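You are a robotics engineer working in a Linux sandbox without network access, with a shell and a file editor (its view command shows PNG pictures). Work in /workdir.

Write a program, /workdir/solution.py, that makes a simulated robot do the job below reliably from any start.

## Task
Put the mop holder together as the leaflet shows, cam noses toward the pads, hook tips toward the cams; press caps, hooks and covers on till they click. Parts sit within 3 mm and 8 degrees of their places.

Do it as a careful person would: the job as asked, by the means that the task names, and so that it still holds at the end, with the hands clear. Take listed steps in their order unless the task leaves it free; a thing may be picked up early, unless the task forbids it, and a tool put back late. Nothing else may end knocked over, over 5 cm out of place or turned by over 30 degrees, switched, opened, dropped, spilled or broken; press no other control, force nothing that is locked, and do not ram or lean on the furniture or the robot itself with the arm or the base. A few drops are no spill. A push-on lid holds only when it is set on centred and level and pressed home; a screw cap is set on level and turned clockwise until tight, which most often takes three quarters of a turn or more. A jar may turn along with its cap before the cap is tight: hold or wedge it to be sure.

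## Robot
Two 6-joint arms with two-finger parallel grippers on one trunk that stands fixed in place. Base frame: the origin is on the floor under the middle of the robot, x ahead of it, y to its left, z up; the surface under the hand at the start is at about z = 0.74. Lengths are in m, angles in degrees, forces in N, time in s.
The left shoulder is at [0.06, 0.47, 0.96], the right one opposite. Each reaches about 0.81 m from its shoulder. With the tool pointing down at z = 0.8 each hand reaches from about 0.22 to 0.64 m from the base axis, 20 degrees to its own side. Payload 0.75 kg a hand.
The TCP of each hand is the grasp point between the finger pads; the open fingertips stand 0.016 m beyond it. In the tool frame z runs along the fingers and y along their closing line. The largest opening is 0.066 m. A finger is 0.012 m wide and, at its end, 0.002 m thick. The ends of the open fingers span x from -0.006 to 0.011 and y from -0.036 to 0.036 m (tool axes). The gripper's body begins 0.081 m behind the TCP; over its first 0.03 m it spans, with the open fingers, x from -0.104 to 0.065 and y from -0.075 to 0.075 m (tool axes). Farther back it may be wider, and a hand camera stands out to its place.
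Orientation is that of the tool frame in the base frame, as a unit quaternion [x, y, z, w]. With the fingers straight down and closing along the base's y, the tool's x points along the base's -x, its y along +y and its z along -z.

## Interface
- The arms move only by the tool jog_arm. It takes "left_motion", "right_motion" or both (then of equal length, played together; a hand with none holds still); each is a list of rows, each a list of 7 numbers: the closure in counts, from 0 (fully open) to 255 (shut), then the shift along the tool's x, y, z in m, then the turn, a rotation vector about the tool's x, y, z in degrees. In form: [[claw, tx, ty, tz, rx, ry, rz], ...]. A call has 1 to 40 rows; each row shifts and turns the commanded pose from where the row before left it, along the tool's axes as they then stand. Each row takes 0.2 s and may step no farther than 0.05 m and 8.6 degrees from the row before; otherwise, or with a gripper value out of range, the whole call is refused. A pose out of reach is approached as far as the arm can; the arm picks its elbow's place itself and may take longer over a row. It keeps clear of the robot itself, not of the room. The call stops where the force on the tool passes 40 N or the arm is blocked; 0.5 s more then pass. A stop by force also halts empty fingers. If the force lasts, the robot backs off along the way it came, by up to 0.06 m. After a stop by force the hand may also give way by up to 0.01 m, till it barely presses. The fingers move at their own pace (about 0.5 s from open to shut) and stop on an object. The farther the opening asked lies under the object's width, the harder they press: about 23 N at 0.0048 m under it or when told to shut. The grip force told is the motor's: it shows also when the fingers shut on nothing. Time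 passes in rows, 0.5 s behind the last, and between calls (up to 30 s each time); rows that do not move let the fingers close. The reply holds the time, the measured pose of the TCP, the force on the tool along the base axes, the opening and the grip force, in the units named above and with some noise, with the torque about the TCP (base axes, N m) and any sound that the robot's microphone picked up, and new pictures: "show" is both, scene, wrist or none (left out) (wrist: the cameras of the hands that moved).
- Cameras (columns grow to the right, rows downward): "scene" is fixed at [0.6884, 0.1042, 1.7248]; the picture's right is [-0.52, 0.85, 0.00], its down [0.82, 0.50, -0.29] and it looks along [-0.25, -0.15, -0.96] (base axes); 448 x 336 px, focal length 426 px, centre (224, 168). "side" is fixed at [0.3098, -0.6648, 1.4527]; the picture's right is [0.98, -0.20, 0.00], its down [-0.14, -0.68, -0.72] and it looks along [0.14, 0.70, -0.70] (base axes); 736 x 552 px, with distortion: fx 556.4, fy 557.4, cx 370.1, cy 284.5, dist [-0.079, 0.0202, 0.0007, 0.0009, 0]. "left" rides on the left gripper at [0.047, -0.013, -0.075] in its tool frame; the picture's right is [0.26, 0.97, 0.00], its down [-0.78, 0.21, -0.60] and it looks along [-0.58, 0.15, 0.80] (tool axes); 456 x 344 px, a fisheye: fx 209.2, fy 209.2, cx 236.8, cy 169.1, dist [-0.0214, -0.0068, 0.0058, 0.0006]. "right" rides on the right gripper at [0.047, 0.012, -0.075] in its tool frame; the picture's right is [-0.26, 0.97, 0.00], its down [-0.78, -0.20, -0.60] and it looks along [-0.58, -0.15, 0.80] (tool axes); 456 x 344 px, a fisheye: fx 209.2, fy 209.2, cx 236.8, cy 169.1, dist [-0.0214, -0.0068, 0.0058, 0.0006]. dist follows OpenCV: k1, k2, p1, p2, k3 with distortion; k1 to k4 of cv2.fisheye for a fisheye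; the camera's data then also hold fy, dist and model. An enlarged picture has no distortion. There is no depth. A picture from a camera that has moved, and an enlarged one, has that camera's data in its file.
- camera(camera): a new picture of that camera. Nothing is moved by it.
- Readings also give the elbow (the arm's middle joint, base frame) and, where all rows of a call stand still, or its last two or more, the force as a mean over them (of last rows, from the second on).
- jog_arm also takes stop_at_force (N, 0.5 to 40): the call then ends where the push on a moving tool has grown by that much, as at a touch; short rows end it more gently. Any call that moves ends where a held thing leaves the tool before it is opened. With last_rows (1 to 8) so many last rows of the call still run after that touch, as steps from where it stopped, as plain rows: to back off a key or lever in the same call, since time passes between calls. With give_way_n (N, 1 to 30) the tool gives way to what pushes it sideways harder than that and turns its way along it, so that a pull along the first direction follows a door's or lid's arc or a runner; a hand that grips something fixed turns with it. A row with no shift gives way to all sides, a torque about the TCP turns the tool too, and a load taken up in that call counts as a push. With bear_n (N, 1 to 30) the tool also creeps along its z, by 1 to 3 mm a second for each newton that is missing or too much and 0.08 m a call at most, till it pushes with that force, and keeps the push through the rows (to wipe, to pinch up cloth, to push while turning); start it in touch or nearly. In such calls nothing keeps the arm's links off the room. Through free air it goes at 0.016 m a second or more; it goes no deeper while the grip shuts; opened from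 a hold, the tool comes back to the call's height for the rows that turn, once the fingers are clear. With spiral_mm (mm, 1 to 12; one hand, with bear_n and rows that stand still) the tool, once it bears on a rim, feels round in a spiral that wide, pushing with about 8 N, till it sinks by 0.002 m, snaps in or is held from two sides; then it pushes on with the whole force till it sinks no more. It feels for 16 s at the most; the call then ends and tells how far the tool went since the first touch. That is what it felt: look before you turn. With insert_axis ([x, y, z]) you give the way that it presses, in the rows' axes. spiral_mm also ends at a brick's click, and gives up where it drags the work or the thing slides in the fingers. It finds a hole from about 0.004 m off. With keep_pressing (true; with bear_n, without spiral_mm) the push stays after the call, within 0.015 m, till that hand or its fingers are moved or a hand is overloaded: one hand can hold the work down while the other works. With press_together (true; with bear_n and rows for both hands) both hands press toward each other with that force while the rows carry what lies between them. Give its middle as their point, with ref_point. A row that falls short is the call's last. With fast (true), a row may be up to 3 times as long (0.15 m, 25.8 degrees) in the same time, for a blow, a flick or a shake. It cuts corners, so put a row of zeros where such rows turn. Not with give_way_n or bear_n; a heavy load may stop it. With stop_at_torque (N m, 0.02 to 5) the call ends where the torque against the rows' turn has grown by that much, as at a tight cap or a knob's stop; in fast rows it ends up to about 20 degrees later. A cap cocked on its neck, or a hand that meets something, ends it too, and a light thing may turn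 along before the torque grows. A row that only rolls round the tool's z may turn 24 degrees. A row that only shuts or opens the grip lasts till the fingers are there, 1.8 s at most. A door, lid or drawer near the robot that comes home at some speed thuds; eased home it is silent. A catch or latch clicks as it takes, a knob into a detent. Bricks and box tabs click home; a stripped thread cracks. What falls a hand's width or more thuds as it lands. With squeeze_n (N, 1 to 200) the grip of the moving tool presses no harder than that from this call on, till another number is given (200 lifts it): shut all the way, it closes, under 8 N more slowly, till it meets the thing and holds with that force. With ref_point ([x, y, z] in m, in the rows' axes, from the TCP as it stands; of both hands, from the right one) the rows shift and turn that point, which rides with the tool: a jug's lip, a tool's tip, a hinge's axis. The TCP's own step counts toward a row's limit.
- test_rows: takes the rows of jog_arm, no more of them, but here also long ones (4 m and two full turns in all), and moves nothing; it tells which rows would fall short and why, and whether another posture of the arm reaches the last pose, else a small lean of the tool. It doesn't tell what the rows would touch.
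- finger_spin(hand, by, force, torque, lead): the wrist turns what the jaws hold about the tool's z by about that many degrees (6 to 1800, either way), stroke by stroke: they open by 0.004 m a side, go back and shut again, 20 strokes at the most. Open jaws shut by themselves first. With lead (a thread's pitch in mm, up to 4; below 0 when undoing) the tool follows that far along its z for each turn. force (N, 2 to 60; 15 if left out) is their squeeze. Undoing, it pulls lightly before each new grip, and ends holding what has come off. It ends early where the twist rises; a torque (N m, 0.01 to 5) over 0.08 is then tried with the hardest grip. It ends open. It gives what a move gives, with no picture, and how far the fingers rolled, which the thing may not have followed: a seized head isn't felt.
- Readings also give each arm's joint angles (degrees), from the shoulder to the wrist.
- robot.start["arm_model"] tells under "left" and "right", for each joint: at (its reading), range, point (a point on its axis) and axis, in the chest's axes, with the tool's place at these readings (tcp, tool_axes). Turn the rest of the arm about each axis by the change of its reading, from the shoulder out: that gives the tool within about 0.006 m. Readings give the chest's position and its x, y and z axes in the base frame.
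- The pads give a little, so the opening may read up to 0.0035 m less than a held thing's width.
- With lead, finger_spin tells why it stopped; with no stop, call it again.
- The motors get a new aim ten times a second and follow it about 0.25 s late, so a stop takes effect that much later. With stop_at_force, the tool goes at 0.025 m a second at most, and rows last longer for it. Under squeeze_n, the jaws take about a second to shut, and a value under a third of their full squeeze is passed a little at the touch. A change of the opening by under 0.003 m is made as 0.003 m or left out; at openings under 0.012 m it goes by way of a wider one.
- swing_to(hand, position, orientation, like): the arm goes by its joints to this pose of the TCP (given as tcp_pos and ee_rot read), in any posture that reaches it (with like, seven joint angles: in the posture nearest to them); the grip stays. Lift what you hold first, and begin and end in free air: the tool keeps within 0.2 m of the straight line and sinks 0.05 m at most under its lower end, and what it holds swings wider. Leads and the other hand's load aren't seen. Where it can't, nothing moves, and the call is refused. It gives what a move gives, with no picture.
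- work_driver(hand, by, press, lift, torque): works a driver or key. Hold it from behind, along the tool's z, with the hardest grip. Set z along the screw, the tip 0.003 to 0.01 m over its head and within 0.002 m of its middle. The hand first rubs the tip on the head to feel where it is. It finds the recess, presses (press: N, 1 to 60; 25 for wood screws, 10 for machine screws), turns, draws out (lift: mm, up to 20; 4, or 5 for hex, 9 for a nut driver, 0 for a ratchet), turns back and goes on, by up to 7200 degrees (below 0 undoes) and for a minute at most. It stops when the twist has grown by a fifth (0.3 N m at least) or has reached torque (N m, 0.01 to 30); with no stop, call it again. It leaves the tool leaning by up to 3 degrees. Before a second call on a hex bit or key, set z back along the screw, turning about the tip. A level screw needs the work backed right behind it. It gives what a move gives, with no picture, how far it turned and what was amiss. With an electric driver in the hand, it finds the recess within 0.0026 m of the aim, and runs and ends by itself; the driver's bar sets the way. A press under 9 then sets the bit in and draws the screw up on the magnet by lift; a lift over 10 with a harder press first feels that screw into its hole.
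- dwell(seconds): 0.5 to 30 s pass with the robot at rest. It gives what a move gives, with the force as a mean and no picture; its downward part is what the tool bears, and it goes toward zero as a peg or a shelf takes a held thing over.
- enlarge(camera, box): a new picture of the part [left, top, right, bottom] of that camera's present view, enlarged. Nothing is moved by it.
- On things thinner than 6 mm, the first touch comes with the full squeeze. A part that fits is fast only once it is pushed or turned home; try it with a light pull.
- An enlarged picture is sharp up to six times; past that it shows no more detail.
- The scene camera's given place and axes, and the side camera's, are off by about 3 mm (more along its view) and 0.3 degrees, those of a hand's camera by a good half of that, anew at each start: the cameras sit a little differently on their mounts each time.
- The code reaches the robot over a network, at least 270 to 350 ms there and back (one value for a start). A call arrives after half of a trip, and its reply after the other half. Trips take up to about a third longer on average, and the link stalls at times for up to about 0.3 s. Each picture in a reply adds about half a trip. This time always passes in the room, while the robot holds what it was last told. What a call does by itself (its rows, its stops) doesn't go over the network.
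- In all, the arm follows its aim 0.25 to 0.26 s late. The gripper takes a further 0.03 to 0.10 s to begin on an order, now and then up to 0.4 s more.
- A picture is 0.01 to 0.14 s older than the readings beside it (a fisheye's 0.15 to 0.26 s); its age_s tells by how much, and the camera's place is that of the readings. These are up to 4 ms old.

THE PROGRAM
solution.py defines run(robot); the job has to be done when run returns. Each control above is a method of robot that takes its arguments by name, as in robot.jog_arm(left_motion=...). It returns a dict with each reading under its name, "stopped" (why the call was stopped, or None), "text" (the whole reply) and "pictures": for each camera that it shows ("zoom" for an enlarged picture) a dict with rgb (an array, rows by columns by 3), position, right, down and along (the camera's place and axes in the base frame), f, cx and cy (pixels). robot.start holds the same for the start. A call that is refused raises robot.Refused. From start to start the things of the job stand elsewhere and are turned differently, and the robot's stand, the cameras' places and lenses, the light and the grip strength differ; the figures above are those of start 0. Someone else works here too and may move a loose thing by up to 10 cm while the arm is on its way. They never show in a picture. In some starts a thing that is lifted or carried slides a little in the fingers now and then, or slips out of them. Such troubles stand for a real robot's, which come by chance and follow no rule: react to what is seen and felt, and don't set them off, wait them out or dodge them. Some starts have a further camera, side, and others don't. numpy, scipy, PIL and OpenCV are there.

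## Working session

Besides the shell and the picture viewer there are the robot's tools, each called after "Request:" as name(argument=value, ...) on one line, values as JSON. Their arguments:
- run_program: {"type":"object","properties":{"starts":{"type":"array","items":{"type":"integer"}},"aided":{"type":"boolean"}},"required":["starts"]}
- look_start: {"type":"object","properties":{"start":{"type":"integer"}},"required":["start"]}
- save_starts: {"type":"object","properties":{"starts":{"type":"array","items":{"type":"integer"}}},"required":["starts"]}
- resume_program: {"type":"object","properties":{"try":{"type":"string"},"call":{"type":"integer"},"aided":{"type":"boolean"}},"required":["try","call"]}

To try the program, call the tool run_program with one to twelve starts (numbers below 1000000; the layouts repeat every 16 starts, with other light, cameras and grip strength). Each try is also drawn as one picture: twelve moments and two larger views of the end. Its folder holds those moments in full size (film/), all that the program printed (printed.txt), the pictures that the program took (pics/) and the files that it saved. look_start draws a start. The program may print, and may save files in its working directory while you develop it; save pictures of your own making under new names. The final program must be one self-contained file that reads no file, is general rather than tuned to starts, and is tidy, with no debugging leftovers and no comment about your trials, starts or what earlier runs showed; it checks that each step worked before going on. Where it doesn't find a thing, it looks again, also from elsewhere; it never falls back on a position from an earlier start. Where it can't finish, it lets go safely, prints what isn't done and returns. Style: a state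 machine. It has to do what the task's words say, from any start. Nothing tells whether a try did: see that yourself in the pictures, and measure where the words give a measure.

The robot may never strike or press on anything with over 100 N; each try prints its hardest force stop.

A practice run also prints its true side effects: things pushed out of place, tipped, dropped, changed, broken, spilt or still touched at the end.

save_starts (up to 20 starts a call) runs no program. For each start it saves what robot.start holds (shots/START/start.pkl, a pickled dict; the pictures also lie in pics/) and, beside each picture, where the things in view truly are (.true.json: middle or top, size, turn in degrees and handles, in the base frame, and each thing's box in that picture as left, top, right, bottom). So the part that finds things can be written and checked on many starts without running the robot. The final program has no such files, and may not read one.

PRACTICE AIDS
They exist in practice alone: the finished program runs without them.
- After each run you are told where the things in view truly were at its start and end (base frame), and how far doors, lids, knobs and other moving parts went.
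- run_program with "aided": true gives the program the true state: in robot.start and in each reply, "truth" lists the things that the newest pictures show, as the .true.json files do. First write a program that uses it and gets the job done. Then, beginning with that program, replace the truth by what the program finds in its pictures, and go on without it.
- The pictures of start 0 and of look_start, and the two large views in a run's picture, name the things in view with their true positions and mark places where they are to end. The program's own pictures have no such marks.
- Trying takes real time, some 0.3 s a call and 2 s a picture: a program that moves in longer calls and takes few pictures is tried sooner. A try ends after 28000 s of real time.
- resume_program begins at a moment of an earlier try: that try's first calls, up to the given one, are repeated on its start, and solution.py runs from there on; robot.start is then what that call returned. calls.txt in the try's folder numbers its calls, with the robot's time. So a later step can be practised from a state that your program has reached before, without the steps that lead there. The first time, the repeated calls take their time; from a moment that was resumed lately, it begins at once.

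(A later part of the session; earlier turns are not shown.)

```bash
cd /workdir/dev && wc -l s[0-9]*_*.py && cat s10_geometry.py s20_things.py
```

```text
   171 s10_geometry.py
   182 s20_things.py
   207 s30_view.py
   101 s40_kinematics.py
   258 s50_planning.py
   212 s60_arm.py
   319 s70_seeing.py
   604 s80_job.py
  2054 total
import contextlib
import functools
import itertools
from dataclasses import dataclass, field, replace

import cv2
import numpy as np
from scipy.spatial.transform import Rotation

MM = 0.001
DEG = np.pi / 180
UP = np.array([0.0, 0.0, 1.0])


# ---------------------------------------------------------------------------
# Poses: 4 x 4 matrices. A twist is a shift followed by a rotation vector.
# ---------------------------------------------------------------------------

def rot(axis, degrees):
    """Rotation matrix about x, y or z; a stack of them for an array of angles."""
    angle = np.asarray(degrees, float) * DEG
    i = "xyz".index(axis)
    j, k = (i + 1) % 3, (i + 2) % 3
    R = np.zeros(angle.shape + (3, 3))
    R[..., i, i] = 1
    R[..., j, j] = R[..., k, k] = np.cos(angle)
    R[..., k, j] = np.sin(angle)
    R[..., j, k] = -np.sin(angle)
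    return R


def pose(R=np.eye(3), p=(0, 0, 0)):
    p = np.asarray(p, float)
    T = np.zeros(np.broadcast_shapes(R.shape[:-2], p.shape[:-1]) + (4, 4))
    T[..., :3, :3], T[..., :3, 3], T[..., 3, 3] = R, p, 1
    return T


def inv(T):
    return np.linalg.inv(T)


def apply(T, points):
    return np.asarray(points) @ T[:3, :3].T + T[:3, 3]


def shifted(T, shift):
    return pose(p=shift) @ T


def unit(v):
    return v / np.maximum(np.linalg.norm(v, axis=-1, keepdims=True), 1e-12)


def from_twist(twist):
    return pose(Rotation.from_rotvec(twist[3:]).as_matrix(), twist[:3])


def to_twist(T):
    return np.concatenate([T[..., :3, 3], Rotation.from_matrix(T[..., :3, :3]).as_rotvec()], -1)


def angle_between(a, b):
    return np.arccos(np.clip(np.sum(unit(a) * unit(b), -1), -1, 1)) / DEG


def spread(mm, degrees):
    """Covariance of a twist, from the standard deviations of its shift and its turn."""
    return np.diag(np.r_[np.ones(3) * mm * MM, np.ones(3) * degrees * DEG] ** 2)


def adjoint(T):
    """Carries a twist from the frame T into the frame in which T is given."""
    A = np.zeros((6, 6))
    A[:3, :3] = A[3:, 3:] = T[:3, :3]
    A[:3, 3:] = np.cross(T[:3, 3], T[:3, :3].T).T
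    return A


# ---------------------------------------------------------------------------
# Shapes: unions of convex solids, for ray casting, edge fitting and clearances
# ---------------------------------------------------------------------------

def rectangle(width, depth, z, x=0.0, y=0.0):
    corners = ((1, 1), (-1, 1), (-1, -1), (1, -1))
    return np.array([(x + i * width / 2, y + j * depth / 2, z) for i, j in corners]) * MM


def circle(diameter, z, x=0.0, y=0.0, angles=np.arange(0, 360, 15)):
    r = diameter / 2
    return np.array([(x + r * np.cos(a), y + r * np.sin(a), z) for a in angles * DEG]) * MM


class Solid:
    """A convex solid lofted through rising rings of points, less an optional convex hole."""

    def __init__(self, colour, *rings, hole=None):
        self.colour, self.hole = np.array(colour, float), hole
        low, high = np.array(rings[:-1]), np.array(rings[1:])
        self.rings = rings = np.array(rings)
        self.points = rings.reshape(-1, 3)
        self.centre = self.points.mean(0)
        self.radius = np.linalg.norm(self.points - self.centre, axis=1).max()
        walls = unit(np.cross(np.roll(low, -1, 1) - low, high - low))
        lid = np.tile(UP, (1, rings.shape[1], 1))
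        self.normals = np.vstack([walls.reshape(-1, 3), -UP, UP])
        self.offsets = np.r_[np.sum(walls * low, -1).ravel(), -rings[0, 0, 2], rings[-1, 0, 2]]
        around = (rings, np.roll(rings, -1, 1), np.vstack([-lid, walls]), np.vstack([walls, lid]))
        upward = (low, high, np.roll(walls, 1, 1), walls)
        # Each edge: its two ends and the normals of its two faces.
        self.edges = np.vstack([np.stack(e, 2).reshape(-1, 4, 3) for e in (around, upward)])
        if hole:
            self.edges = np.vstack([self.edges, hole.edges])

    def span(self, origin, rays):
        """Where rays enter and leave the solid, and through which faces."""
        slope = rays @ self.normals.T
        slope[np.abs(slope) < 1e-12] = 1e-12
        reach = (self.offsets - self.normals @ origin) / slope
        enter, leave = np.where(slope < 0, reach, -np.inf), np.where(slope > 0, reach, np.inf)
        return enter.max(1), leave.min(1), enter.argmax(1), leave.argmin(1)

    def hit(self, origin, rays):
        """Distance to the surface along each ray, the normal there, and whether it is in the hole."""
        near, far, face, _ = self.span(origin, rays)
        normal, sunk = self.normals[face], np.zeros(len(rays), bool)
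        if self.hole:
            hole_near, hole_far, _, hole_face = self.hole.span(origin, rays)
            sunk = (hole_near < near + 1e-7) & (near < hole_far)
            near = np.where(sunk, hole_far, near)
            normal[sunk] = -self.hole.normals[hole_face[sunk]]
        return np.where((near < far - 1e-7) & (near > 0), near, np.inf), normal, sunk


def block(colour, width, depth, bottom, top, x=0.0, y=0.0, hole=None):
    rings = rectangle(width, depth, bottom, x, y), rectangle(width, depth, top, x, y)
    return Solid(colour, *rings, hole=hole)


def rod(colour, profile, x=0.0, y=0.0):
    return Solid(colour, *[circle(diameter, z, x, y) for diameter, z in profile])


class Shape:
    def __init__(self, *solids):
        self.solids = solids
        self.points = np.vstack([s.points for s in solids])
        self.edges = np.vstack([s.edges for s in solids])
        self.centre = (self.points.min(0) + self.points.max(0)) / 2
        self.radius = np.linalg.norm(self.points - self.centre, axis=1).max()


def cast(bodies, origin, rays):
    """Casts unit rays at (shape, pose) pairs: distance, shaded colour and number of the body hit."""
    depth = np.full(len(rays), np.inf)
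    colour = np.full((len(rays), 3), np.nan)
    owner = np.full(len(rays), -1)
    for number, (shape, T) in enumerate(bodies):
        start, local = apply(inv(T), origin), rays @ T[:3, :3]
        for solid in shape.solids:
            offset = solid.centre - start
            close = np.flatnonzero(offset @ offset - (local @ offset) ** 2 < solid.radius ** 2)
            if not len(close):
                continue
            distance, normal, sunk = solid.hit(start, local[close])
            first = distance < depth[close]
            light = (0.62 + 0.38 * np.clip(normal @ T[2, :3], -0.3, 1)) * np.where(sunk, 0.72, 1)
            hits = close[first]
            depth[hits], owner[hits] = distance[first], number
            colour[hits] = light[first, None] * solid.colour
    return depth, colour, owner


# ---------------------------------------------------------------------------
# The things of the job, in millimetres. The rail's frame lies on the board under
# the rail's middle: x runs from each pin to its pad, y from the hooks to the pins.
# ---------------------------------------------------------------------------

GREY, WOOD, BEIGE, BLACK = (150, 153, 157), (168, 137, 100), (160, 150, 130), (40, 40, 40)
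ORANGE, GREEN, RED, BLUE = (215, 105, 25), (55, 138, 62), (190, 76, 72), (70, 118, 178)

BOARD_LEVEL = 0.749
BOARD_LOW, BOARD_HIGH = np.array([-420, -205]) * MM, np.array([420, 145]) * MM
PINS = [(x, 16) for x in (-120, -20, 80)]
POCKETS = [(x, 14) for x in (-67, 33, 133)]
SOCKETS = [(x, -30) for x in (-120, -20, 80)]
BOSSES = [(-167, 0), (167, 0)]
STAND_HOLES = [(x, -100) for x in (180, 240, 300)]
RIB_PITCH = 5.6   # on a pad's wide faces


def make_rail():
    solids = [block(GREY, 379.6, 89.6, 0.4, 7.9)]
    for at in PINS:
        solids.append(rod(GREY, [(9.9, 7.9), (9.9, 31.2), (9.2, 32.6)], *at))
        solids.append(rod(GREY, [(5.6, 32.6), (5.6, 38.8), (3.1, 41.1)], *at))
    for at in POCKETS:
        hole = block(GREY, 13.2, 37.2, 8, 17.7, *at)
        solids.append(block(GREY, 18.6, 42.7, 7.9, 17.7, *at, hole=hole))
    for at in SOCKETS:
        hole = block(GREY, 9, 9, 8, 15.8, *at)
        solids.append(block(GREY, 15.7, 15.7, 7.9, 15.8, *at, hole=hole))
        solids.append(block((66, 67, 69), 9.2, 9.2, 7.9, 8.1, *at))
    for x, y in BOSSES:
        sizes = (15.8, 47.9, 7.9), (15.8, 47.9, 14.2), (13.1, 45.1, 17.3)
        solids.append(Solid(GREY, *[rectangle(*size, x, y) for size in sizes]))
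        solids += [rod((70, 70, 70), [(6, 17), (6, 17.35)], x, screw) for screw in (-13, 13)]
    return Shape(*solids)


def make_bench():
    """The hooks' stand, the brackets round the rail, the board and the table."""
    solids = [block(WOOD, 160, 28, 0, 14, *STAND_HOLES[1])]
    for i, j in itertools.product((-1, 1), repeat=2):
        solids.append(block(BLACK, 29, 8, 0, 6, i * 184.5, j * 50))
        solids.append(block(BLACK, 8, 29, 0, 6, i * 195, j * 39.5))
    board, table = block(WOOD, 840, 350, -9, 0, 0, -30), block(BEIGE, 2000, 540, -30, -9, 0, 26)
    return Shape(*solids, board, table)


def make_cam():
    def ring(z):
        return np.vstack([circle(15.7, z, 17, 0, np.linspace(-69.3, 69.3, 11)),
                          circle(27.7, z, 0, 0, np.linspace(69.3, 290.7, 17))])
    bore = rod(ORANGE, [(10.9, 0.3), (10.9, 23.7)])
    return Shape(Solid(ORANGE, ring(0.3), ring(23.7), hole=bore))


def make_pad():
    sizes = (9, 32.7, 0.3), (12, 35.8, 3.4), (12, 35.8, 27.2), (10.4, 34.2, 28)
    return Shape(Solid(BLACK, *[rectangle(*size) for size in sizes]))


def make_cap():
    rings = [circle(*size) for size in ((20.9, 0.2), (20.9, 11.6), (11, 13.3), (1, 14))]
    return Shape(Solid(GREEN, *rings, hole=rod(GREEN, [(6.6, 0.2), (6.6, 9)])))


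def make_hook():
    peg = Solid(BLUE, rectangle(5, 5, 0), rectangle(7.8, 7.8, 3), rectangle(7.8, 7.8, 11))
    return Shape(peg, block(BLUE, 11.5, 11.7, 11, 13), block(BLUE, 11.3, 7.8, 13, 54.2),
                 block(BLUE, 11.4, 19.6, 54.2, 60.7, 0, 5.9))


def make_cover():
    return Shape(block(RED, 24.5, 57, 0.1, 14.9, hole=block(RED, 17, 49, 0.1, 11)))


RAIL, BENCH, FLOOR = make_rail(), make_bench(), Shape(block(BEIGE, 6000, 6000, -10, 0))


def finger_shape(gap):
    """The tapering ends of both fingers, in the tool's frame."""
    half = gap / MM / 2
    return Shape(*[Solid(BLACK, rectangle(35.8, 18.1, -30, -1.6, s * (half + 13.65)),
                         rectangle(10.1, 1.5, 16, 2, s * (half + 0.75))) for s in (-1, 1)])


def palm_shape(gap):
    """The rest of the hand but for its camera: knuckles, slide, wrist and the housing at its back."""
    knuckle = (42, -81, -6), (56, -45, -3), (56, -37, -3), (40, -29, -2)
    solids = [Solid(BLACK, *[rectangle(width, 22, z, x, s * (gap / MM / 2 + 16))
                             for width, z, x in knuckle]) for s in (-1, 1)]
    housing = (22, -138, -76), (58, -113, -89), (8, -91, -103)
    solids.append(Solid(BLACK, *[rectangle(width, 44, z, x) for width, z, x in housing]))
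    return Shape(*solids, block(BLACK, 70, 150, -113, -81, -6), block(BLACK, 66, 56, -225, -113, -3),
                 block(BLACK, 40, 30, -135, -113, -52))


def camera_shape(side):
    y = 14.5 if side == "right" else -14.5
    return Shape(Solid(BLACK, rectangle(6, 18, -71.5, 54, y), rectangle(24, 22, -83, 53, y),
                       rectangle(8, 18, -95, 52, y)))


PINCH = np.array([2, 0, 14]) * MM   # where the fingertips bear on a thing, in the tool's frame
TIPS = np.array([2, 0, 16]) * MM    # the end of the shut fingers


@dataclass
class Grip:
    """A way to pinch a part; at heading 0 the fingers close along its y."""
    heading: float
    point: tuple
    width: float
    cost: float = 0.0
    tilts: tuple = (0, 180)   # least and greatest lean of the tool from the part's axis
    overhang: float = 0.0     # how far the part juts out above the fingers


@dataclass(eq=False)
class Kind:
    name: str
    shape: Shape
    places: list        # of its seats on the rail
    level: float        # of its foot when it is seated
    entry: float        # how far above that it first meets the rail
    guided: float       # and from where on its seat surely guides it
    turns: tuple        # turns about its axis that leave it the same
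    rests: list         # how it can lie on a flat top
    grips: list
    clicks: bool
    push: float         # the hardest push, in N, to give it while it is between the fingers
    slack: tuple = (2.5, 4, 8, 12)           # mm sideways and upward, degrees of tilt and turn on its seat
    grasps: np.ndarray = field(init=False)   # tool poses in the part's frame
    widths: np.ndarray = field(init=False)   # between the shut fingers
    spans: np.ndarray = field(init=False)    # that the open fingers have to pass
    costs: np.ndarray = field(init=False)

    def __post_init__(self):
        found = []
        for grip, flip, tilt in itertools.product(self.grips, (0, 180), range(-175, 181, 5)):
            if grip.tilts[0] <= abs(tilt) <= grip.tilts[1]:
                R = rot("z", grip.heading + flip) @ rot("y", 180 - tilt)
                found.append((pose(R, np.array(grip.point) * MM - R @ PINCH), grip.width * MM,
                              (grip.width + 2 * grip.overhang) * MM, grip.cost))
        self.grasps, self.widths, self.spans, self.costs = (np.array(column) for column in zip(*found))

    def lying(self, R, centre, level):
        """Its pose when it is turned by R, has its centre over this point and stands on this level."""
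        turned = self.shape.points @ R.T
        return pose(R, [*(centre[:2] - (R @ self.shape.centre)[:2]), level - turned[:, 2].min()])


UPRIGHT, UPSIDE_DOWN = np.eye(3), rot("x", 180)

CAM = Kind("cam", make_cam(), PINS, 8, 33, 19, (0,), [UPRIGHT, rot("x", 90) @ rot("z", -20.7)],
           [Grip(heading, (0, 0, 12), 28, abs(heading) / 30) for heading in (-16, -8, 0, 8, 16)]
           + [Grip(90, (5.5, 0, 12), 39, 2.0)], clicks=False, push=4, slack=(2, 2, 4, 4.5))
PAD = Kind("pad", make_pad(), POCKETS, 8, 10, 3.5, (0, 180),
           [UPRIGHT, rot("y", 90), rot("x", 90), UPSIDE_DOWN],
           [Grip(0, (0, 0, 17.5), 36)]
           + [Grip(90, (0, y, z), 12, 0.5 + abs(y) / 12 + (z - 17.5) / 4)
              for y, z in ((0, 17.5), (-8, 18.5), (8, 18.5), (-11.5, 21), (11.5, 21))],
           clicks=False, push=4, slack=(1.4, 1.6, 2.5, 2))
CAP = Kind("cap", make_cap(), PINS, 32.6, 8.5, 3.5, tuple(range(0, 360, 15)),
           [UPRIGHT, rot("x", 90), UPSIDE_DOWN],
           [Grip(heading, (0, 0, z), 21, cost)
            for heading in range(0, 180, 15) for z, cost in ((5.5, 0.0), (7, 0.4))],
           clicks=True, push=19)
HOOK = Kind("hook", make_hook(), SOCKETS, 5, 11, 4.5, (0,),
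            [rot("y", 90), rot("y", -90), rot("x", 92.3), rot("x", -76.7)],
            [Grip(90, (0, 0, z), 12, abs(z - 34) / 20) for z in (26, 34, 44)]
            + [Grip(0, (0, 0, z), 8, 1.5, (tilt, 180 - tilt), overhang=12) for z, tilt in ((24, 45), (28, 55))],
            clicks=True, push=29)
COVER = Kind("cover", make_cover(), BOSSES, 8, 9.4, 3.5, (0, 180),
             [UPRIGHT, rot("y", 90), UPSIDE_DOWN],
             [Grip(90, (0, y, z), 25, abs(y) / 12 + (z - 6) / 6)
              for y in (-16, -8, 0, 8, 16) for z in (6, 8.5)]
             + [Grip(0, (0, 0, 7.5), 58, 1.0)], clicks=True, push=9)

KINDS = (CAM, PAD, CAP, HOOK, COVER)
LEAFLET_STEPS = ((CAM, PAD), (CAP,), (HOOK, COVER))
```

```bash
cd /workdir/dev && cat s30_view.py s40_kinematics.py
```

```text
# ---------------------------------------------------------------------------
# Pictures, and fitting a shape's edges to them
# ---------------------------------------------------------------------------

class View:
    """A picture with its lens. T is the camera's pose: x right, y down, z along its view."""

    def __init__(self, picture, white=1.0):
        self.rgb = (np.asarray(picture["rgb"]) * white).astype(np.float32)
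        axes = np.column_stack([picture[k] for k in ("right", "down", "along")])
        self.T = pose(Rotation.from_matrix(axes).as_matrix(), picture["position"])
        self.focal = np.array([picture["f"], picture.get("fy") or picture["f"]], float)
        self.middle = np.array([picture["cx"], picture["cy"]], float) - 0.5
        self.size = np.array(self.rgb.shape[1::-1])
        self.fisheye = picture.get("model") == "fisheye"
        self.dist = picture.get("dist")
        self.smooth = cv2.GaussianBlur(self.rgb, (0, 0), 0.7)

    def _radius(self, angle):
        """Distance from the picture's middle, in focal lengths, of a ray at this angle."""
        if self.fisheye:
            return angle * (1 + sum(k * angle ** (2 * i + 2) for i, k in enumerate(self.dist)))
        r = np.tan(np.minimum(angle, 1.4))
        if self.dist is None:
            return r
        square = np.minimum(r * r, 1)
        return r * (1 + self.dist[0] * square + self.dist[1] * square ** 2)

    def pixels(self, local):
        """Pixels of points given in the camera's frame."""
        off = np.maximum(np.hypot(local[..., 0], local[..., 1]), 1e-12)
        scale = self._radius(np.arctan2(off, local[..., 2])) / off
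        return self.middle + self.focal * local[..., :2] * scale[..., None]

    def project(self, points):
        return self.pixels(apply(inv(self.T), points))

    def rays(self, pixels):
        flat = (np.asarray(pixels, float) - self.middle) / self.focal
        angles = np.linspace(0, 1.4, 2000)
        angle = np.interp(np.linalg.norm(flat, axis=-1), self._radius(angles), angles)[..., None]
        return np.concatenate([unit(flat) * np.sin(angle), np.cos(angle)], -1) @ self.T[:3, :3].T

    def on_level(self, pixels, z):
        rays, origin = self.rays(pixels), self.T[:3, 3]
        return origin + rays * ((z - origin[2]) / np.minimum(rays[..., 2:], -1e-6))

    def shows(self, pixels, border=3):
        inside = np.all((pixels >= border) & (pixels <= self.size - 1 - border), -1)
        if self.fisheye:
            inside &= np.linalg.norm((pixels - self.middle) / self.focal, axis=-1) < 1.02
        return inside

    def box(self, pixel, half):
        """A box within the picture that reaches about half pixels each way from this one."""
        half = np.minimum(half, self.size // 2)
        middle = np.clip(pixel, half, self.size - half)
        return [int(round(value)) for value in (*(middle - half), *(middle + half))]

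    def scale_at(self, point):
        """Pixels per metre at a point."""
        return self.focal[0] / np.linalg.norm(point - self.T[:3, 3])


def sample(image, pixels):
    grid = np.ascontiguousarray(pixels, np.float32)
    return cv2.remap(image, grid, None, cv2.INTER_LINEAR, borderMode=cv2.BORDER_REPLICATE)


def tint(rgb):
    """Colour as (brightness, redness, blueness), scaled so that shading counts for little."""
    total = rgb.sum(-1) + 45
    red, green, blue = np.moveaxis(rgb, -1, 0)
    return np.stack([0.16 * np.log(total), (red - green) / total, (blue - green) / total], -1)


@dataclass
class EdgePoints:
    local: np.ndarray     # in the shape's frame
    pixels: np.ndarray
    normals: np.ndarray   # across the edge, in the picture
    before: np.ndarray    # expected tints on its two sides
    after: np.ndarray


def visible_edges(view, shape, T, others, spacing=4.0):
    """Points on those edges of a shape that the view should show."""
    eye = apply(inv(T), view.T[:3, 3])
    a, b, left, right = np.moveaxis(shape.edges, 1, 0)
    outline = np.sum((eye - a) * left, 1) * np.sum((eye - a) * right, 1) < 0
    keep = outline | (np.sum(left * right, 1) < 0.8)
    a, b = a[keep], b[keep]
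    length = np.linalg.norm(view.project(apply(T, a)) - view.project(apply(T, b)), axis=1)
    total = np.r_[0, np.cumsum(np.clip(length, 1e-3, 1500))]
    along = np.interp(np.arange(spacing / 2, total[-1], spacing), total, np.arange(len(total)))
    edge = along.astype(int)
    local = a[edge] + (b - a)[edge] * (along % 1)[:, None]
    pixels = view.project(apply(T, local))
    shown = view.shows(pixels, 5)
    local, pixels, edge = local[shown], pixels[shown], edge[shown]
    tangents = unit(view.project(apply(T, local + 1e-4 * unit(b - a)[edge])) - pixels)
    normals = tangents[:, ::-1] * (1, -1)
    sight = apply(T, local) - view.T[:3, 3]
    rays = np.vstack([unit(sight)] + [view.rays(pixels + s * normals) for s in (-1.5, 1.5)])
    depth, colour, _ = cast([(shape, T)] + others, view.T[:3, 3], rays)
    _, before, after = np.split(tint(colour), 3)
    in_front = depth.reshape(3, -1) - np.linalg.norm(sight, axis=1)
    keep = (in_front[0] > -1.0 * MM) & (in_front.min(0) > -8 * MM)
    keep &= np.nan_to_num(np.linalg.norm(after - before, axis=1)) > 0.02
    return EdgePoints(local[keep], pixels[keep], normals[keep], before[keep], after[keep])


def contrast(view, edges, pixels):
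    """How well the picture shows each edge point's expected step at pixels[point, trial]: 0 to 1."""
    across = 2.0 * edges.normals[:, None]
    before, after = (tint(sample(view.smooth, pixels + s * across)) for s in (-1, 1))
    expected = (edges.after - edges.before)[:, None]
    step = np.sum((after - before) * expected, -1) / np.sum(expected ** 2, -1)
    hue_error = sum(np.sum((seen - meant[:, None])[..., 1:] ** 2, -1)
                    for seen, meant in ((before, edges.before), (after, edges.after)))
    allowed = 0.12 ** 2 + 0.3 * np.sum(edges.before[:, 1:] ** 2 + edges.after[:, 1:] ** 2, 1)
    return np.clip(step / 0.7, 0, 1) / (1 + (hue_error / allowed[:, None]) ** 2)


def edge_candidates(view, edges, reach):
    """The strongest steps across each edge point: their offsets in pixels and their quality."""
    offsets = np.arange(-reach - 1, reach + 1.1, 0.5)
    line = edges.pixels[:, None] + offsets[:, None] * edges.normals[:, None]
    tangent = (edges.normals[:, ::-1] * (1, -1))[:, None]
    profile = sum(sample(view.smooth, line + s * tangent) for s in (-1.3, 0, 1.3)) / 3
    slope = np.linalg.norm(profile[:, 2:] - profile[:, :-2], axis=-1)
    left, middle, right = slope[:, :-2], slope[:, 1:-1], slope[:, 2:]
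    peak = (middle >= left) & (middle > right)
    exact = offsets[2:-2] + 0.25 * (right - left) / np.maximum(2 * middle - left - right, 1e-6)
    quality = peak * contrast(view, edges, line[:, 2:-2]) * middle / (middle + 3)
    best = np.argsort(-quality, 1)[:, :3]
    return np.take_along_axis(exact * peak, best, 1), np.take_along_axis(quality, best, 1)


def pixel_jacobian(view, T, local):
    """Pixel motion of points per unit of each twist component of their shape: [point, 2, 6]."""
    base = view.project(apply(T, local))
    moved = [view.project(apply(T @ from_twist(step), local)) for step in np.eye(6) * 1e-6]
    return (np.stack(moved, -1) - base[..., None]) / 1e-6


def search_pose(view, edges, T, covariance, trials):
    """The twist, within the covariance, that lays the edges best on the picture's."""
    pick = slice(None, None, 1 + len(edges.local) // 220)
    edges = EdgePoints(*(values[pick] for values in vars(edges).values()))
    root = np.linalg.cholesky(covariance)
    motion = pixel_jacobian(view, T, edges.local) @ root
    random = np.random.default_rng(0)
    seeds = np.zeros((1, 6))
    for width, count in ((1.2, trials), (0.35, trials // 3), (0.15, trials // 4), (0.06, 200)):
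        tried = seeds[np.arange(count) % len(seeds)] + width * random.normal(size=(count, 6))
        tried = np.vstack([seeds, tried])
        pixels = edges.pixels[:, None] + np.swapaxes(motion @ tried.T, 1, 2)
        score = contrast(view, edges, pixels).mean(0) - 0.002 * np.sum(tried ** 2, 1)
        seeds = tried[np.argsort(-score)[:8]]
    return root @ seeds[0]


@dataclass
class Fit:
    T: np.ndarray
    information: np.ndarray   # of a twist in the shape's frame, from the picture alone
    pull: np.ndarray          # information times the twist that the picture alone would still add
    support: float            # share of the expected edge points that were found
    count: int


def fit_shape(view, shape, guess, covariance, others, attached=(), trials=900):
    """Fits the pose of a shape to the picture, starting from a guess with this covariance.

    others are bodies that stay put; attached ones (posed as at the guess) move with the shape.
    """
    def edges_at(T):
        along = [(body, T @ inv(guess) @ at) for body, at in attached]
        return visible_edges(view, shape, T, list(others) + along)

    nothing = Fit(guess, np.zeros((6, 6)), np.zeros(6), 0.0, 0)
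    T, prior = guess, np.linalg.inv(covariance)
    edges = edges_at(T)
    if len(edges.local) < 12:
        return nothing
    T = T @ from_twist(search_pose(view, edges, T, covariance, trials))
    for widths in ((4.0, 3.0, 2.0), (2.0, 1.4, 1.0), (1.0, 0.8, 0.8)):
        edges = edges_at(T)
        if len(edges.local) < 12:
            return nothing
        offsets, quality = edge_candidates(view, edges, 2 * widths[0] + 1)
        J = np.einsum("pi,pij->pj", edges.normals, pixel_jacobian(view, T, edges.local))
        so_far, step = to_twist(inv(guess) @ T), np.zeros(6)
        rows = np.arange(len(J))
        for width in np.repeat(widths, 2):
            weights = quality * np.exp(-0.5 * ((offsets - (J @ step)[:, None]) / width) ** 2)
            best = weights.argmax(1)
            weight, offset = weights[rows, best], offsets[rows, best]
            information = J.T @ (weight[:, None] * J)
            step = np.linalg.solve(information + prior, J.T @ (weight * offset) - prior @ so_far)
        T = T @ from_twist(step)
    found = weight > 0.12
    pull = J.T @ (weight * (offset - J @ step))
    return Fit(T, information, pull, found.mean(), int(found.sum()))


# ---------------------------------------------------------------------------
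# The arm's geometry, and how the hand's true pose differs from its readings
# ---------------------------------------------------------------------------

UPPER_ARM = np.array([0.0595, 0.0, 0.3])
FOREARM, WRIST_TO_TCP = 0.3, 0.1997
STRAIGHT_ELBOW = np.arctan2(UPPER_ARM[0], UPPER_ARM[2]) / DEG
JOINT_LOW = np.array([-100, -60, 17, -110, 10, -168])
JOINT_HIGH = np.array([110, 68, 160, 110, 122, 168])


class Chain:
    """One arm as its motors read it. Joints are in degrees; all methods take stacks, too."""

    def __init__(self, side, shoulder):
        self.shoulder = shoulder
        self.signs = np.where([1, 0, 0, 1, 0, 1], 1.0 if side == "right" else -1.0, 1.0)

    def frames(self, joints):
        """Poses of the elbow, the wrist and the tool."""
        q = np.moveaxis(joints * self.signs, -1, 0)
        elbow = pose(rot("z", q[0]) @ rot("y", q[1]), self.shoulder) @ pose(rot("y", q[2]), UPPER_ARM)
        wrist = elbow @ pose(rot("z", q[3]) @ rot("y", q[4]) @ rot("z", q[5]), FOREARM * UP)
        return elbow, wrist, wrist @ pose(p=WRIST_TO_TCP * UP)

    def tool(self, joints):
        return self.frames(joints)[2]

    def lean_axis(self, point):
        """The axis about which a hand at this point leans to reach farther."""
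        return unit(np.cross(point - self.shoulder, UP))

    def joints(self, T):
        """Joints for a tool pose; out of reach, the arm points straight at it."""
        x, y, z = np.moveaxis(T[..., :3, 3] - WRIST_TO_TCP * T[..., :3, 2] - self.shoulder, -1, 0)
        upper = np.linalg.norm(UPPER_ARM)
        cosine = (x * x + y * y + z * z - upper ** 2 - FOREARM ** 2) / (2 * upper * FOREARM)
        bend = np.arccos(np.clip(cosine, -1, 1))
        lag = np.arctan2(FOREARM * np.sin(bend), upper + FOREARM * np.cos(bend))
        waist = np.arctan2(y, x) / DEG
        shoulder = (np.arctan2(np.hypot(x, y), z) - lag) / DEG - STRAIGHT_ELBOW
        elbow = bend / DEG + STRAIGHT_ELBOW
        W = rot("y", -shoulder - elbow) @ rot("z", -waist) @ T[..., :3, :3]
        wrist = [np.arctan2(W[..., 1, 2], W[..., 0, 2]), np.arccos(np.clip(W[..., 2, 2], -1, 1)),
                 np.arctan2(W[..., 2, 1], -W[..., 2, 0])]
        return np.stack([waist, shoulder, elbow] + [a / DEG for a in wrist], -1) * self.signs


class Calibration:
    """Kalman estimate of the errors of joint zeros, joint scales, the arm's base and its tool."""

    def __init__(self, chain):
        self.chain = chain
        self.values = np.zeros(24)
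        deviations = np.r_[1, 1, 1, 2.5, 2.5, 2.5, [0.004] * 6,
                           [5 * MM] * 3, [0.4 * DEG] * 3, [2 * MM] * 3, [0.5 * DEG] * 3]
        self.covariance = np.diag(deviations ** 2)

    def hand(self, joints, values=None):
        zero, scale, base, tool = np.split(self.values if values is None else values, 4)
        return from_twist(base) @ self.chain.tool(joints * (1 + scale) + zero) @ from_twist(tool)

    def joints(self, T):
        zero, scale, base, tool = np.split(self.values, 4)
        return (self.chain.joints(inv(from_twist(base)) @ T @ inv(from_twist(tool))) - zero) / (1 + scale)

    def _jacobian(self, joints):
        moved = np.array([self.hand(joints, self.values + step) for step in np.eye(24) * 1e-6])
        return to_twist(inv(self.hand(joints)) @ moved).T / 1e-6

    def doubt(self, joints):
        """Covariance of the hand's predicted pose, as a twist in its own frame."""
        H = self._jacobian(joints)
        return H @ self.covariance @ H.T

    def loosen(self, base=0.0, tool=0.0):
        self.covariance[12:18, 12:18] += base
        self.covariance[18:, 18:] += tool

    def learn(self, joints, seen, covariance):
        H = self._jacobian(joints)
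        gain = self.covariance @ H.T @ np.linalg.inv(H @ self.covariance @ H.T + covariance)
        self.values = self.values + gain @ to_twist(inv(self.hand(joints)) @ seen)
        self.covariance = self.covariance - gain @ H @ self.covariance
        self.covariance = (self.covariance + self.covariance.T) / 2


def within_limits(joints, margin=0.0):
    return np.all((joints >= JOINT_LOW + margin) & (joints <= JOINT_HIGH - margin), -1)


def posture_cost(calibration, T):
    """How awkward hand poses are for an arm; infinite where it can't take them."""
    q = calibration.joints(T)
    lean = angle_between(T[..., :3, 2], -UP)
    cost = (lean / 35) ** 2 + (np.maximum(50 - q[..., 2], 0) / 16) ** 2
    cost += (np.maximum(q[..., 1] - 58, 0) / 6) ** 2 + (np.maximum(30 - q[..., 4], 0) / 12) ** 2
    cost += (q[..., 5] / 250) ** 2 + (np.maximum(np.abs(q[..., 5]) - 150, 0) / 12) ** 2
    return np.where(within_limits(q) & (lean < 62), cost, np.inf)
```

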